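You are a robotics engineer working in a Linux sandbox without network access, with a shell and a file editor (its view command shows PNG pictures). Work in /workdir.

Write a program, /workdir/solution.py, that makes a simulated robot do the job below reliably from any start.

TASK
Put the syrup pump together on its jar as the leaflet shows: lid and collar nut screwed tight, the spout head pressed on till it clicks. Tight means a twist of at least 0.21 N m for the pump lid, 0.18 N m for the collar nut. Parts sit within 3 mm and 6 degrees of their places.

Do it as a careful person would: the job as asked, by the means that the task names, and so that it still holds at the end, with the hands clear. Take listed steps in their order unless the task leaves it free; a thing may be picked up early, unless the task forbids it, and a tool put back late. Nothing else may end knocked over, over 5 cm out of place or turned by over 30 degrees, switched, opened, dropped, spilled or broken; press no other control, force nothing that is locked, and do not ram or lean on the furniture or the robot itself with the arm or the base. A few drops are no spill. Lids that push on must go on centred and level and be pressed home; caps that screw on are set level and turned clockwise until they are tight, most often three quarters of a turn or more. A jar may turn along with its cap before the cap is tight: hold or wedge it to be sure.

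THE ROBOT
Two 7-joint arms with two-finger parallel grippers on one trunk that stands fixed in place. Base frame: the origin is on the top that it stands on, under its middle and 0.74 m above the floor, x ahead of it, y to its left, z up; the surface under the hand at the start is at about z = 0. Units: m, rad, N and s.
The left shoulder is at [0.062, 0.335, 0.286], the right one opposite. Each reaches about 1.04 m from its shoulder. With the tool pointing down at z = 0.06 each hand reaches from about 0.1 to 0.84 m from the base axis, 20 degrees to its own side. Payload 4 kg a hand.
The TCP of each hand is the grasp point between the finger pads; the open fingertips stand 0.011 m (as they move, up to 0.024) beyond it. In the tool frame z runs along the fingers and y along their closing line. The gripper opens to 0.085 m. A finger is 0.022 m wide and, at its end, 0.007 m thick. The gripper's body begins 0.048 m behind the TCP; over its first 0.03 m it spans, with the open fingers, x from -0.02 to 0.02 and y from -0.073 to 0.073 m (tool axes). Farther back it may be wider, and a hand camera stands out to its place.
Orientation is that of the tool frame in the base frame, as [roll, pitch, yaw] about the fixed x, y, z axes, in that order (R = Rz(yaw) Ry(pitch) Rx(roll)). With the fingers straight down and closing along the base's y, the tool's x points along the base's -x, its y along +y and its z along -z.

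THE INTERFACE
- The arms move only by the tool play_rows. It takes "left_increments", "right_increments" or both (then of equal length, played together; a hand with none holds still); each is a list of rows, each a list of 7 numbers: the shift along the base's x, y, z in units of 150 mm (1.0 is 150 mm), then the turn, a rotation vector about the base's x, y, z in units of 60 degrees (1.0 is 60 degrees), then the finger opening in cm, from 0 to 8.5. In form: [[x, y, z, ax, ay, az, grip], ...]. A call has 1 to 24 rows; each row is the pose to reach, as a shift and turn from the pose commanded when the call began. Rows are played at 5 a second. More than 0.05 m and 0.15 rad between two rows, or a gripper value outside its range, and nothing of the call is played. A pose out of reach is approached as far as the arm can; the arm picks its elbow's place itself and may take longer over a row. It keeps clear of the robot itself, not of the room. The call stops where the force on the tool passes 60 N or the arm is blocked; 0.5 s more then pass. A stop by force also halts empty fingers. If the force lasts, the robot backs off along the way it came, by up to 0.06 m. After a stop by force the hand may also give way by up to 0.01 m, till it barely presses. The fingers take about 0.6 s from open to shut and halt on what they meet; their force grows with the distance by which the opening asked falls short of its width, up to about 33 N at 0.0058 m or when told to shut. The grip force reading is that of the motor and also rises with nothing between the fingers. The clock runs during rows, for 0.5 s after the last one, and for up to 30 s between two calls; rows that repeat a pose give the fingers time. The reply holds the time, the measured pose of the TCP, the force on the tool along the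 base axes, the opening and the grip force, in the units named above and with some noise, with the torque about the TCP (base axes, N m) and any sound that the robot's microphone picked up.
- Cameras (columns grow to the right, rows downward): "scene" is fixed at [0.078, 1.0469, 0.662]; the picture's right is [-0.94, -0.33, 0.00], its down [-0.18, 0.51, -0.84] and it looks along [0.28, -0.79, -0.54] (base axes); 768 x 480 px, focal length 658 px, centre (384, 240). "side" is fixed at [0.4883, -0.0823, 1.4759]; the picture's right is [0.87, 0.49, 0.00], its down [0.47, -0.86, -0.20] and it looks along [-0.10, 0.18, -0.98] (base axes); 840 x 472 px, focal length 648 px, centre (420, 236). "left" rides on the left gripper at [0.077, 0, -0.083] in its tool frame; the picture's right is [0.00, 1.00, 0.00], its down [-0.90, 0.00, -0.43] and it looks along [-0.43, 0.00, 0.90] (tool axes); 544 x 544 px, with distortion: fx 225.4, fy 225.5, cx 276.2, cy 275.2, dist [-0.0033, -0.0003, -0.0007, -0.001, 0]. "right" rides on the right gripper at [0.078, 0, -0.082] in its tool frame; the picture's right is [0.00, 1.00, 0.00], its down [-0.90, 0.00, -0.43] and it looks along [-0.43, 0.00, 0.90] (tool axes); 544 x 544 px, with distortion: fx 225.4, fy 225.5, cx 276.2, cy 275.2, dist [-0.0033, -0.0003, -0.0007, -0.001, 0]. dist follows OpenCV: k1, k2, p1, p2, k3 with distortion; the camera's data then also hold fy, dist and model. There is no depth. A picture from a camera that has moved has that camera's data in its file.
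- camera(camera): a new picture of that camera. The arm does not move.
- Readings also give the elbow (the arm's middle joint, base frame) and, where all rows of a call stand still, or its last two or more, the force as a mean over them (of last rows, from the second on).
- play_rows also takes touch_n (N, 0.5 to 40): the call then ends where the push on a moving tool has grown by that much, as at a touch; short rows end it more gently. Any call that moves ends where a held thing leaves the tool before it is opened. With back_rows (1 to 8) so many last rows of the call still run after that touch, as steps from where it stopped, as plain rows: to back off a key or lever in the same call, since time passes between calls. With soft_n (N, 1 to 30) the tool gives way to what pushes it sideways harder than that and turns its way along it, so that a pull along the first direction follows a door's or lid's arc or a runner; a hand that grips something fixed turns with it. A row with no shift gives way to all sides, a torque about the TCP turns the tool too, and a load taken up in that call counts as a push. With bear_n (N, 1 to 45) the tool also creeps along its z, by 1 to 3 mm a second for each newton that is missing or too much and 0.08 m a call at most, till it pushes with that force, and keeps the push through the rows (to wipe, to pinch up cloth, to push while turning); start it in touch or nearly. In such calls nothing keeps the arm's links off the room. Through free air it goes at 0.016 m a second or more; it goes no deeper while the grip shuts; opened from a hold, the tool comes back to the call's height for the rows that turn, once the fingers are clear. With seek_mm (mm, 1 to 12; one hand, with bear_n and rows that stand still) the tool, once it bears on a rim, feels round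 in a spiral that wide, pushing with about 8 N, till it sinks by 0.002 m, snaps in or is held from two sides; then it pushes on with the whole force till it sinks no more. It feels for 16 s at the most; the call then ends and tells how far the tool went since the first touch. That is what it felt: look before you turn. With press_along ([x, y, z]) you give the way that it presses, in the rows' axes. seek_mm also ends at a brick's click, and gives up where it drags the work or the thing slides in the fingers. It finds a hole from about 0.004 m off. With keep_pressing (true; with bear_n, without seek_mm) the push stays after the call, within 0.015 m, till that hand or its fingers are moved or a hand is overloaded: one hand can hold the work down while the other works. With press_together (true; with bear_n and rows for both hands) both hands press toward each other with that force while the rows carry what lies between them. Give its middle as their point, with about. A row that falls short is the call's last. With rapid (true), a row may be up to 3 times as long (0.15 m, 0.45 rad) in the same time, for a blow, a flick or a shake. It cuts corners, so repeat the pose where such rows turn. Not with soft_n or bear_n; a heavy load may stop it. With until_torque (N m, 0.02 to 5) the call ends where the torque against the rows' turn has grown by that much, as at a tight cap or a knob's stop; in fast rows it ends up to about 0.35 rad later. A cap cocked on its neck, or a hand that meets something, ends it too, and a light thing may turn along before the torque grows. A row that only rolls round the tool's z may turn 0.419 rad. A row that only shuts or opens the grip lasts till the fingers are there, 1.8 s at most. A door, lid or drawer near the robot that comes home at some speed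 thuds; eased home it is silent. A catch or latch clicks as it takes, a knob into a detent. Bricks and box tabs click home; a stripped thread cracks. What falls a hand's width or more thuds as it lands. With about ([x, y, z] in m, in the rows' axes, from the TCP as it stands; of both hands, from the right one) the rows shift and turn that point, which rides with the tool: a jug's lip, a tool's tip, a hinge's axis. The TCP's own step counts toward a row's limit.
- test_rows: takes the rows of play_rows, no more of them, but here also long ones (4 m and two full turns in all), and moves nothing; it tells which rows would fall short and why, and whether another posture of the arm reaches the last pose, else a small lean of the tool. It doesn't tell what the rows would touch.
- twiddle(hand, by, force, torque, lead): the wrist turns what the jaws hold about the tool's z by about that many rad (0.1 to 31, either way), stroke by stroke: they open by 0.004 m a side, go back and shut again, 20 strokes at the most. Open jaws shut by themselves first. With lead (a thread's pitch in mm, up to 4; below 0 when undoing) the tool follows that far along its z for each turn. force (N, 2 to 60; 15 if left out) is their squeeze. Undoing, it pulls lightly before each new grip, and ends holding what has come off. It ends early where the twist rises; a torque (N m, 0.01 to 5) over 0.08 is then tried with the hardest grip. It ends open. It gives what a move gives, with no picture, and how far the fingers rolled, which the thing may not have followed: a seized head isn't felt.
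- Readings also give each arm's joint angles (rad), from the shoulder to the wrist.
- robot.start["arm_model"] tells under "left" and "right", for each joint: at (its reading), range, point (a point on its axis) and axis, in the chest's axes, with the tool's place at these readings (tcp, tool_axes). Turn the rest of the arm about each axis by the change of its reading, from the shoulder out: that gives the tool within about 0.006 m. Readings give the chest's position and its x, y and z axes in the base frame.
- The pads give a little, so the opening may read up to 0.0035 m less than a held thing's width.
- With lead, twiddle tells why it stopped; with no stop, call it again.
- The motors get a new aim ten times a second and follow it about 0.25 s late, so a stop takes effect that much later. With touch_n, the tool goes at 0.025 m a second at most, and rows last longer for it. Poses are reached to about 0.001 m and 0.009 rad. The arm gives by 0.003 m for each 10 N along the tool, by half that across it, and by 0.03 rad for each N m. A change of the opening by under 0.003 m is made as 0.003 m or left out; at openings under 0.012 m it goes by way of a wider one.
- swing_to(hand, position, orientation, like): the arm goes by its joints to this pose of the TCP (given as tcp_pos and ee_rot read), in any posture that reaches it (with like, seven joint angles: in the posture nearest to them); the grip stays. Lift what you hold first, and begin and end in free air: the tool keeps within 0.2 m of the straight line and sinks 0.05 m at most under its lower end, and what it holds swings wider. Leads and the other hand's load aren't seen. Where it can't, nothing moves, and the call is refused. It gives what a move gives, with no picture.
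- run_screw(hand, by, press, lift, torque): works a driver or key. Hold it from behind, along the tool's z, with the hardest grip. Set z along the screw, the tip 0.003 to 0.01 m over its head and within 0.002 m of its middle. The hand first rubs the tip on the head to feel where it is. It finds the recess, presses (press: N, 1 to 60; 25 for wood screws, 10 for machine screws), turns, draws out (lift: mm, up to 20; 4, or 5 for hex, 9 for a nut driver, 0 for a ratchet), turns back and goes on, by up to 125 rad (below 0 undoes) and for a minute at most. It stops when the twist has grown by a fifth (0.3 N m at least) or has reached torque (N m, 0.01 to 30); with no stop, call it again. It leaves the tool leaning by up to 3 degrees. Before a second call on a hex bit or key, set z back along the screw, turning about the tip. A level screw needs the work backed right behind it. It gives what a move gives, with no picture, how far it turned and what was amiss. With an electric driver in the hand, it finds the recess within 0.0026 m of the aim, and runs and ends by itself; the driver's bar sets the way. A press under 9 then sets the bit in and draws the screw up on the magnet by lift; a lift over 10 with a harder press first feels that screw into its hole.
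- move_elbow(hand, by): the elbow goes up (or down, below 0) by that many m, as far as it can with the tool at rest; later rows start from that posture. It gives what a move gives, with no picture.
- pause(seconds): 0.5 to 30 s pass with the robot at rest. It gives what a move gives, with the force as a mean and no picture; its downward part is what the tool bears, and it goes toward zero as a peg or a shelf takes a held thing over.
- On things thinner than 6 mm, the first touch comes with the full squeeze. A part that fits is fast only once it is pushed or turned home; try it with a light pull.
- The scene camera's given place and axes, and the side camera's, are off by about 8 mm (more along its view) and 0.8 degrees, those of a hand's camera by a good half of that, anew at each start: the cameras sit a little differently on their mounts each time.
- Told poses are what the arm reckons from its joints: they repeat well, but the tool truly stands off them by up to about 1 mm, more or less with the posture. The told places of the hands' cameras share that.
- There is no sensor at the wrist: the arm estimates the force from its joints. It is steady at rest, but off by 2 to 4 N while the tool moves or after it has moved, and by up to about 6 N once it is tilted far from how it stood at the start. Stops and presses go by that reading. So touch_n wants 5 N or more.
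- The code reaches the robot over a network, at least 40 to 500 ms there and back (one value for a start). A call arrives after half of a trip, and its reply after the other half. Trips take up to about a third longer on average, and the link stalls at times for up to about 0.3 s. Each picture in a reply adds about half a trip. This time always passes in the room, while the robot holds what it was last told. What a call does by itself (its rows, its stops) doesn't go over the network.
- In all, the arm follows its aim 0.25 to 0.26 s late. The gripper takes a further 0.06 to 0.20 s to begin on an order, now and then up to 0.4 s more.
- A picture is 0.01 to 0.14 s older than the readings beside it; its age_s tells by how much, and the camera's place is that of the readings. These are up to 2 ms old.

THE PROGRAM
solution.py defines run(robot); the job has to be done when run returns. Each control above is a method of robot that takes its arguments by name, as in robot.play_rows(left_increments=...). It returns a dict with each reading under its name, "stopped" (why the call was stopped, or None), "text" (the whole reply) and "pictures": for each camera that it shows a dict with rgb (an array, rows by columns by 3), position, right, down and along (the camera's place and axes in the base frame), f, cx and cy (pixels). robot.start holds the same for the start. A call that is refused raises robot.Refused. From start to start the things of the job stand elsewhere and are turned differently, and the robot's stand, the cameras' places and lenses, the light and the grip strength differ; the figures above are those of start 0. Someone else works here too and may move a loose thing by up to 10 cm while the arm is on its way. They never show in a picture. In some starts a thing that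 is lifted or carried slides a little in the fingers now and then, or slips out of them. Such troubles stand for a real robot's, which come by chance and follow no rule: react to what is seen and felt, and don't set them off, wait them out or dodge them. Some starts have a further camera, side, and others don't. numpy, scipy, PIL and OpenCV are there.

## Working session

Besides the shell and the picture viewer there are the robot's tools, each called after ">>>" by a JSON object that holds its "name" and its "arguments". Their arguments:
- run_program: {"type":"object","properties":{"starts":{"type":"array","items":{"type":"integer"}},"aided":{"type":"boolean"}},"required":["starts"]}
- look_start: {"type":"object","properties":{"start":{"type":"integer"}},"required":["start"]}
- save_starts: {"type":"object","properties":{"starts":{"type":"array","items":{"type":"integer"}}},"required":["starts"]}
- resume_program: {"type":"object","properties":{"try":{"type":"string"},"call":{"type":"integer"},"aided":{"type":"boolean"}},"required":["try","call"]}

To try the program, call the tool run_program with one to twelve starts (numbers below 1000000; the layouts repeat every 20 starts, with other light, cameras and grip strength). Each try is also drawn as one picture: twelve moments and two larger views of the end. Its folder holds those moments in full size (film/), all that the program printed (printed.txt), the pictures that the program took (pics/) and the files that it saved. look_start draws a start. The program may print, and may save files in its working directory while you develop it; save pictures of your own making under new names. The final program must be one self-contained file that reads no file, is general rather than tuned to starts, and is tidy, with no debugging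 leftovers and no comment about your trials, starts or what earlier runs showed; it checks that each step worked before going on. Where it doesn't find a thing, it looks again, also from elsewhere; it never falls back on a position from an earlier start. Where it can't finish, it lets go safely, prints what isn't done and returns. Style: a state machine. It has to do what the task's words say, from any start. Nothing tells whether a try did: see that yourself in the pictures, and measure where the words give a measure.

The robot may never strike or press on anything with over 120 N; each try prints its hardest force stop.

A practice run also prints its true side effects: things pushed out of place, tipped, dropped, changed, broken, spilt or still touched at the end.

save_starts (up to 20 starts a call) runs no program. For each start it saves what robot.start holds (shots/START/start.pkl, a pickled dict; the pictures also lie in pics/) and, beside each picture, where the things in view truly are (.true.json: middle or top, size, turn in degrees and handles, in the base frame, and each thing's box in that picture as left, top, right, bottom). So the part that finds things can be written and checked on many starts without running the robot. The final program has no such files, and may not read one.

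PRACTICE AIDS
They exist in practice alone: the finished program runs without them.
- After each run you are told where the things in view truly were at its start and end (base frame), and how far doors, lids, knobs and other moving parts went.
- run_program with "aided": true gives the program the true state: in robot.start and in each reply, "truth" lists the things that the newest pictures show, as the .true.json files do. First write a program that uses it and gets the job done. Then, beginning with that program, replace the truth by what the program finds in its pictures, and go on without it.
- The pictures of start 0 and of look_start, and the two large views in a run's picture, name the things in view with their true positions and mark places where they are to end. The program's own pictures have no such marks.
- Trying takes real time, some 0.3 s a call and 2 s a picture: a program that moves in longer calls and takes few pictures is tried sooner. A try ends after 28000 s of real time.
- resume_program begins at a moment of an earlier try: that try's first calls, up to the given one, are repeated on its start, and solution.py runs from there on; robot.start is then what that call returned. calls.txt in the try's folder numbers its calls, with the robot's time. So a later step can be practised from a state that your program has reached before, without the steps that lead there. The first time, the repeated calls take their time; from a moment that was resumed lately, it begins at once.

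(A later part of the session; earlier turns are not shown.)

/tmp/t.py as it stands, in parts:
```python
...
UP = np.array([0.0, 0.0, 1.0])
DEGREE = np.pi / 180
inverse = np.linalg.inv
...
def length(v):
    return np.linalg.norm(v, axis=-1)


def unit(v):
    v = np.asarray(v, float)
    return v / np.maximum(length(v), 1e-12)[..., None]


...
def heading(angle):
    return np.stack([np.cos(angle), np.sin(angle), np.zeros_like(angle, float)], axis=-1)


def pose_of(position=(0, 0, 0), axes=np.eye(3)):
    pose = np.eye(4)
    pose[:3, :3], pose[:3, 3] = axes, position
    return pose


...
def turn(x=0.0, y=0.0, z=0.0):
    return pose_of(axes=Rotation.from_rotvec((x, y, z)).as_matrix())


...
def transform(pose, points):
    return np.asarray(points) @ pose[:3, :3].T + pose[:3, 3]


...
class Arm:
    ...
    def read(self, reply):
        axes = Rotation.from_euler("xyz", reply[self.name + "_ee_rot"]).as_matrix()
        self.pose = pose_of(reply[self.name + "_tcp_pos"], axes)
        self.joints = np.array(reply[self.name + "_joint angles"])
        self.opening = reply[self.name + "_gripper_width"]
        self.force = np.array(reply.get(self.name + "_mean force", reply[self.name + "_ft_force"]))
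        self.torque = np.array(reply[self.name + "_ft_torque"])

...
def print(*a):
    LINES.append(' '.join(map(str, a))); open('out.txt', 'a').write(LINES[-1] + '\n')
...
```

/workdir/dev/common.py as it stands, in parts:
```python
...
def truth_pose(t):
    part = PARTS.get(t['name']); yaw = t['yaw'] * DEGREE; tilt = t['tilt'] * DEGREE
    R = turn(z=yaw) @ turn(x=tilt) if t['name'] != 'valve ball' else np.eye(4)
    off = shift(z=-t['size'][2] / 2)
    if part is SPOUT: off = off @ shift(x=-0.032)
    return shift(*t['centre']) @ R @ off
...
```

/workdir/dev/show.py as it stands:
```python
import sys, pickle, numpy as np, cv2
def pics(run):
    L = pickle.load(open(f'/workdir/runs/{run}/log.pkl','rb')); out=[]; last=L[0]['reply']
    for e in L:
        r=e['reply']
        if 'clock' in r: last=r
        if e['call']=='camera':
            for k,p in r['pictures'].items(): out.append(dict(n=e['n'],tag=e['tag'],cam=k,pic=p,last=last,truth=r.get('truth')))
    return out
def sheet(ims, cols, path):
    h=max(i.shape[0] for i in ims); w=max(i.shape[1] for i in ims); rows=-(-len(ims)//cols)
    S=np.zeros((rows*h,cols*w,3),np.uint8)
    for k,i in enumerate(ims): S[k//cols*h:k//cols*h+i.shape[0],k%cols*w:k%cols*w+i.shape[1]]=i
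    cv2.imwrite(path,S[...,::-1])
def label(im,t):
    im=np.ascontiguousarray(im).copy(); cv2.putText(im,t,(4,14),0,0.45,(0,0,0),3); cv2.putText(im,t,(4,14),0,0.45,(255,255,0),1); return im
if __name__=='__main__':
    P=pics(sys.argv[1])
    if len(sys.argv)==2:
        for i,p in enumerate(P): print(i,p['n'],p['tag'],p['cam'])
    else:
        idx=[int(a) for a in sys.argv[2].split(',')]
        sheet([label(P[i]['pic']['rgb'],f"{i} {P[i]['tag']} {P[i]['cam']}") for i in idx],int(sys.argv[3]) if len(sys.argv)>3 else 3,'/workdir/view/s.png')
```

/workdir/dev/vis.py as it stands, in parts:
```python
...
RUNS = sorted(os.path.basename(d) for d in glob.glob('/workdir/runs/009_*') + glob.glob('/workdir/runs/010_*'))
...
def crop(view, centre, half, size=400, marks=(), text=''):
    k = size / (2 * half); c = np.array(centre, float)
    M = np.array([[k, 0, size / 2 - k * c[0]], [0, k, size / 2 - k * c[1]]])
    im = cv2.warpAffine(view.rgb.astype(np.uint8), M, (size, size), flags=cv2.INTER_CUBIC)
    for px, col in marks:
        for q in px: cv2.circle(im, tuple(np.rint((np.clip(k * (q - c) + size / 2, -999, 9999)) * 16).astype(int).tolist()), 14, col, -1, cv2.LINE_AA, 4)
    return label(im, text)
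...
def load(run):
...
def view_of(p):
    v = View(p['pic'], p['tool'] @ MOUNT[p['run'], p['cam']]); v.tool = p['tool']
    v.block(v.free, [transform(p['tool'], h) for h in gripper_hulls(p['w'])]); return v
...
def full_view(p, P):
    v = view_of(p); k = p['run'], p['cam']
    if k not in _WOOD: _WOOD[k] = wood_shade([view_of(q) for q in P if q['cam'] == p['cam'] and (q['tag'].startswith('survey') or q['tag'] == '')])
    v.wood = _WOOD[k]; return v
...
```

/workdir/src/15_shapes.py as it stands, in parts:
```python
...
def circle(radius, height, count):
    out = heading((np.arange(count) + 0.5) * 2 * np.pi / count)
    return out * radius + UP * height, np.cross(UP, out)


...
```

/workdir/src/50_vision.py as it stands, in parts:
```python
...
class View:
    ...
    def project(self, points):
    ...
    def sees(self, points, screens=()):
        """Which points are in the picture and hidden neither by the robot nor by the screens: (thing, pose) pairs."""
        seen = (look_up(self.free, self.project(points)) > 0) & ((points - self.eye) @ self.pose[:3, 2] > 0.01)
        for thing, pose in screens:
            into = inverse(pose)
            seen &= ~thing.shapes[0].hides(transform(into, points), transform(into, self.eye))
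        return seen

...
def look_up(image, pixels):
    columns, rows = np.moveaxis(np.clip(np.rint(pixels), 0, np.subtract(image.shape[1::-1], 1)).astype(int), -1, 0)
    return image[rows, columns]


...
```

View /workdir/view/s.png

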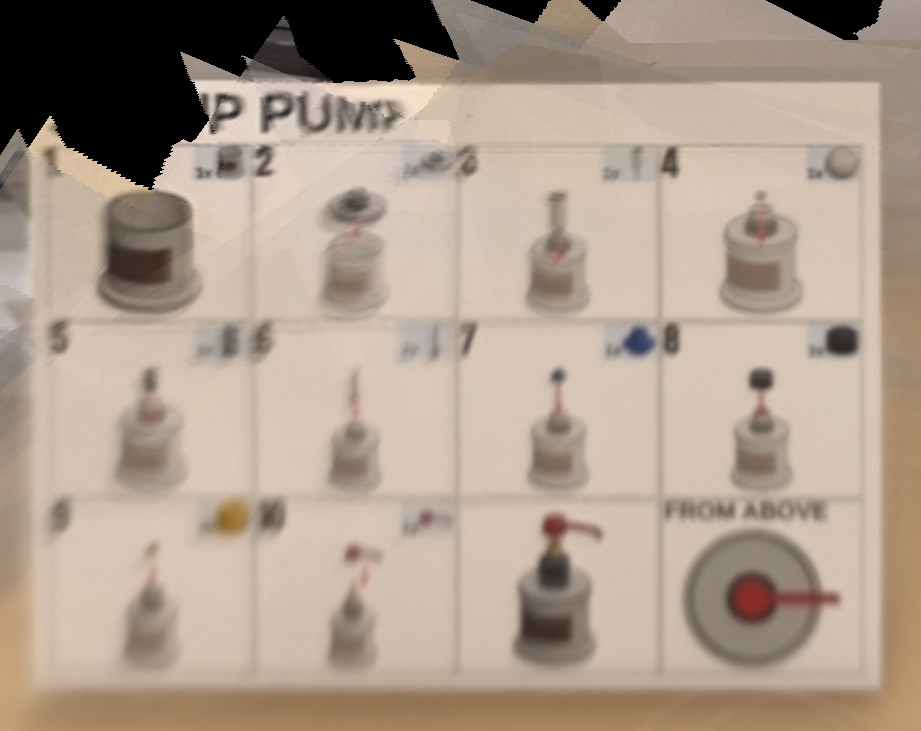

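```bash
cd /workdir
cat > /tmp/l.py <<'E'
exec(open('/workdir/dev/vis.py').read())
ims=[]
G=np.stack(np.meshgrid(np.arange(1.2,-0.3,-0.004),np.arange(0.9,-0.9,-0.004),[0.0],indexing='ij'),-1)[:,:,0]
for run in RUNS[3:11]:
    P=load(run); S=[p for p in P if p['tag'].startswith('survey')]; acc=0;W=0
    for p in S:
        v=full_view(p,P); px=v.project(G).astype(np.float32); m=look_up(v.free,px)[...,None]/length(G-v.eye)[...,None]**4
        acc=acc+m*cv2.remap(v.rgb,px,None,cv2.INTER_LINEAR); W=W+m
    im=np.clip(acc/(W+1e-6),0,255).astype(np.uint8)
    TT={}
    for p in S: TT.update(p['T'])
    for n,t in TT.items():
        c=t['centre']; cv2.circle(im,(int((0.9-c[1])/0.004),int((1.2-c[0])/0.004)),2,(0,255,0),-1)
    ims.append(label(im,run))
sheet(ims,4,'/workdir/view/s.png')
E
python3 /tmp/l.py
```

```text
(no output)
```

View /workdir/view/s.png

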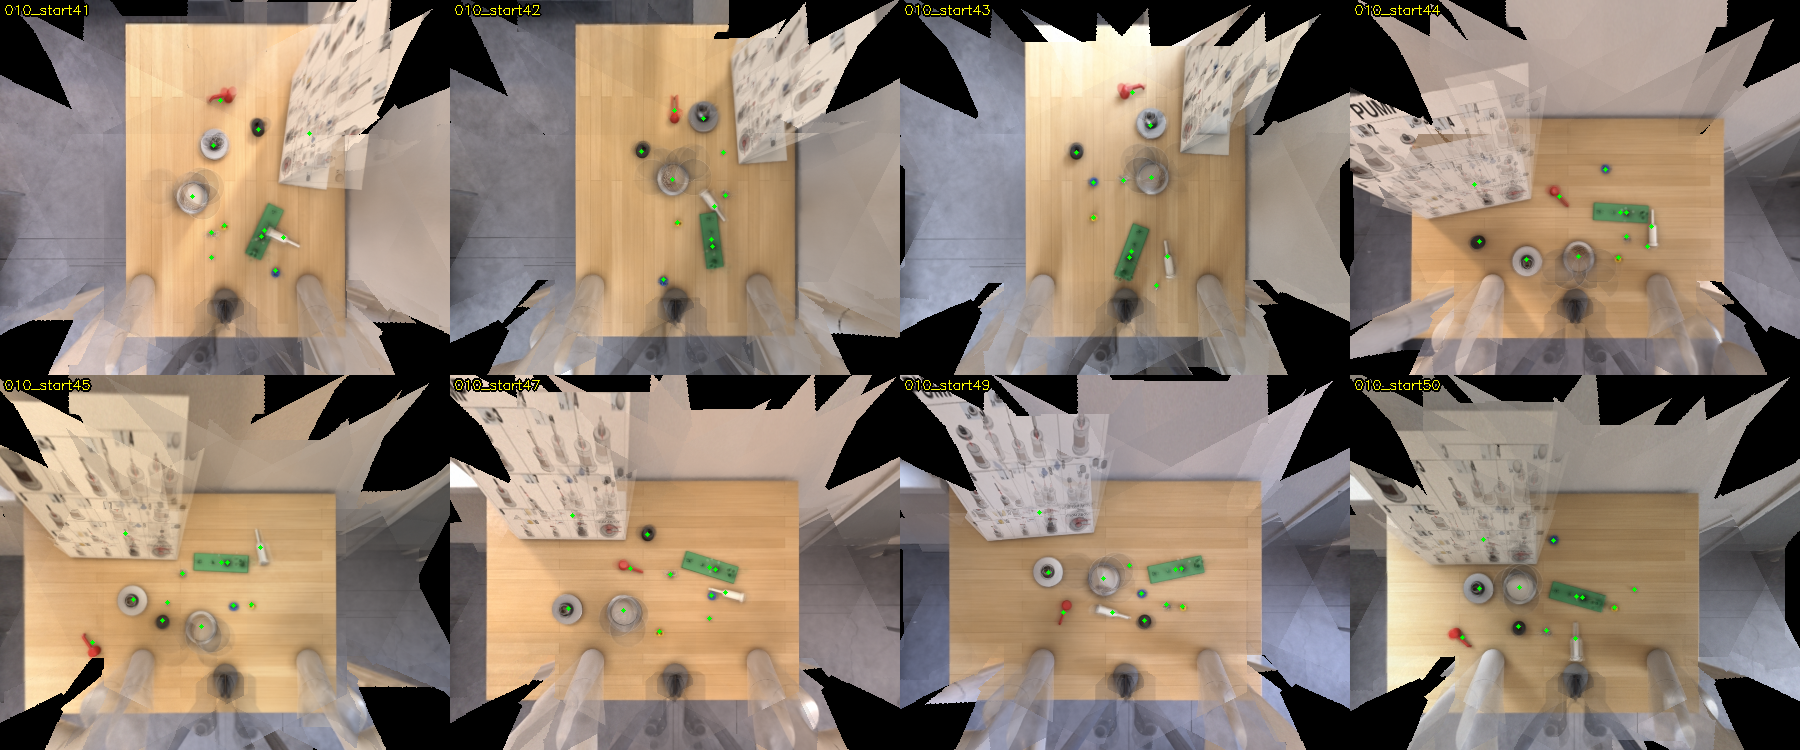

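```bash
cd /workdir && cat > /tmp/l.py <<'E'
exec(open('/workdir/dev/vis.py').read())
for run in RUNS:
    P=load(run); out=[]
    for p in P:
        if p['tag'].startswith('after'):
            n=p['tag'][6:]; T=p['T']
            if n in T and 'syrup jar' in T:
                d=(np.array(T[n]['centre'])-T['syrup jar']['centre'])[:2]*1000
                if n=='spout head': out.append(f"jaryaw {T['syrup jar']['yaw']:.0f}/{P[1]['T'].get('syrup jar',{}).get('yaw')}")
                elif length(d)<10: out.append(f"{n.split()[1][:4]} {d[0]:.0f},{d[1]:.0f} z{T[n]['foot_top_z'][0]*1000:.0f} t{T[n]['tilt']}")
    print(run[4:],' | '.join(out))
E
python3 /tmp/l.py; python3 dev/show.py 010_start43 | grep -E "ball|spring|plunger" | head -30
```

```text
start20 lid 0,0 z111 t0 | barr 0,0 z24 t0 | ball 0,0 z89 t10 | spri 0,0 z92 t0 | plun 1,0 z137 t0 | bush 1,0 z155 t0
start34 lid 0,0 z111 t0 | barr -1,0 z24 t0 | ball 0,0 z85 t44 | spri 0,0 z92 t0 | plun 0,0 z137 t0 | bush 0,0 z155 t0 | nut 0,0 z150 t0 | ring 0,1 z180 t0 | jaryaw 97/98.0
start39 lid 0,0 z111 t0 | barr -1,0 z24 t0 | ball -1,0 z88 t20 | spri 0,0 z92 t0 | plun 0,0 z137 t0 | bush 0,0 z155 t0
start41 lid 0,0 z105 t0 | barr 1,0 z18 t0 | ball 0,0 z82 t78 | spri 0,0 z86 t0 | plun 0,0 z131 t0
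start42 lid 0,0 z107 t0 | barr 0,0 z20 t0 | ball 0,-1 z84 t12 | spri 1,-1 z88 t0 | plun 0,0 z133 t0 | bush 0,0 z151 t0 | nut 0,0 z142 t0 | ring -1,0 z174 t0
start43 lid 0,0 z110 t0 | barr 0,0 z23 t0 | ball 0,0 z87 t119 | spri -1,0 z91 t0 | plun 1,1 z136 t0 | bush 1,1 z154 t0 | nut 0,0 z140 t0 | ring 0,0 z174 t0 | jaryaw 8/8.0 | jaryaw 8/8.0
start44 
start45 lid 0,0 z108 t0
start47 lid 0,0 z110 t0 | ball 0,0 z12 t1 | spri 0,0 z12 t0 | bush 1,0 z145 t0 | nut 0,0 z136 t0 | ring 0,1 z165 t0 | jaryaw -46/-45.0
start49 lid 0,0 z105 t0 | barr 1,-1 z18 t0 | ball 1,0 z82 t154 | spri -1,0 z86 t0 | plun 0,1 z131 t0 | bush 0,1 z149 t0 | nut 0,0 z142 t0 | ring 0,0 z174 t0 | jaryaw -90/-90.0
start50 lid 0,0 z105 t0
start51 lid 0,0 z105 t0 | barr 0,0 z18 t0 | ball 0,-1 z81 t78 | spri 0,-1 z86 t0 | plun 1,0 z131 t0 | bush 0,0 z149 t0 | nut 0,0 z142 t0 | ring 0,0 z174 t0 | jaryaw -105/-95.0
start56 lid 0,0 z105 t0 | barr 0,1 z18 t0 | ball -1,0 z80 t62 | spri 0,1 z86 t0 | plun 0,1 z131 t0 | bush 1,0 z149 t0 | nut 0,0 z144 t0 | ring 2,0 z174 t0 | jaryaw -86/-86.0
20 54 hover valve ball left
21 58 grip valve ball left
22 61 look valve ball left
23 63 over valve ball left
24 65 down valve ball left
25 68 after valve ball left
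26 71 hover pump spring left
27 75 grip pump spring left
28 79 look pump spring left
29 81 over pump spring left
30 83 down pump spring left
31 86 after pump spring left
32 90 hover pump plunger right
33 94 grip pump plunger right
34 97 look pump plunger right
35 99 over pump plunger right
36 101 down pump plunger right
37 104 after pump plunger right
```

```bash
cd /workdir && cat > /tmp/l.py <<'E'
exec(open('/workdir/dev/vis.py').read())
ims=[]
for tag in ('after pump barrel','after valve ball','after pump spring','after pump plunger'):
  for run in ('010_start41','010_start43','010_start49','010_start51','010_start56'):
    p=[p for p in load(run) if p['tag']==tag][-1]; v=view_of(p); c=np.r_[p['T']['pump barrel']['centre'][:2],0.15]
    ims.append(crop(v,v.project(c),60,300,text=f"{tag} {(transform(inverse(pose_of(c)),v.eye)*1000).round()}"))
sheet(ims,5,'/workdir/view/s.png')
E
python3 /tmp/l.py
```

```text
(no output)
```

View /workdir/view/s.png

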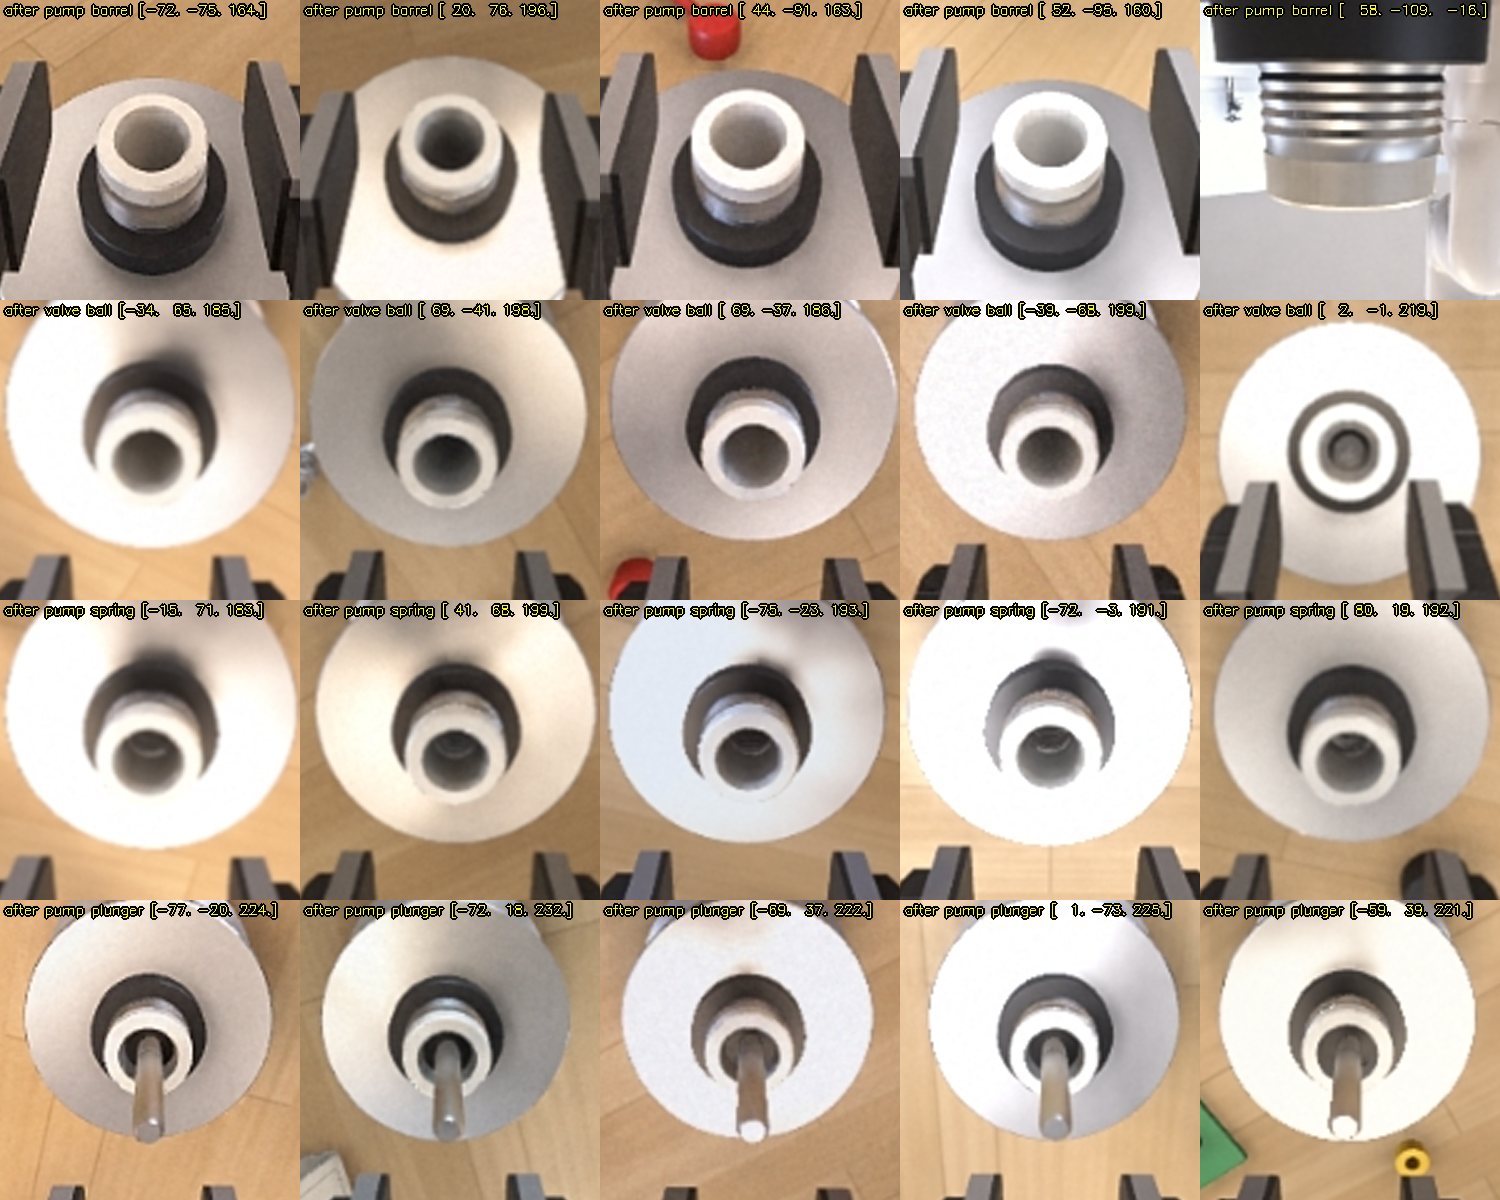

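```bash
cd /workdir && cat > /tmp/l.py <<'E'
exec(open('/workdir/dev/vis.py').read())
ims=[]
a,z=np.meshgrid(np.arange(-180,180,1.0)*DEGREE,np.arange(0.115,0.0,-0.001))
for run in RUNS[3:]:
    P=load(run); c=[]
    for p in P:
        t=p['T'].get('syrup jar')
        if t is None: continue
        v=view_of(p); T=truth_pose(t)@turn(z=-np.pi/2); L=transform(T,np.array([[0.054,0,0.05]])); d=v.eye-L[0]
        if v.sees(L)[0]: c.append((-(unit(d)@T[:3,0])/length(d),p['i'],v,T))
    c.sort(key=lambda x:x[0])
    for k in (0,3):
        _,i,v,T=c[k]; X=transform(T,heading(a)*0.054+UP*z[...,None]); N=heading(a)@T[:3,:3].T
        im=cv2.remap(v.rgb,v.project(X).astype(np.float32),None,cv2.INTER_LINEAR)*((np.sum(unit(v.eye-X)*N,-1)>0.05)&(look_up(v.free,v.project(X))>0))[...,None]
        im[-8:,::30]=(0,255,0); ims.append(label(im.astype(np.uint8),f"{run[4:]} {P[i]['tag']}"))
sheet(ims,4,'/workdir/view/s.png')
E
python3 /tmp/l.py
```

```text
(no output)
```

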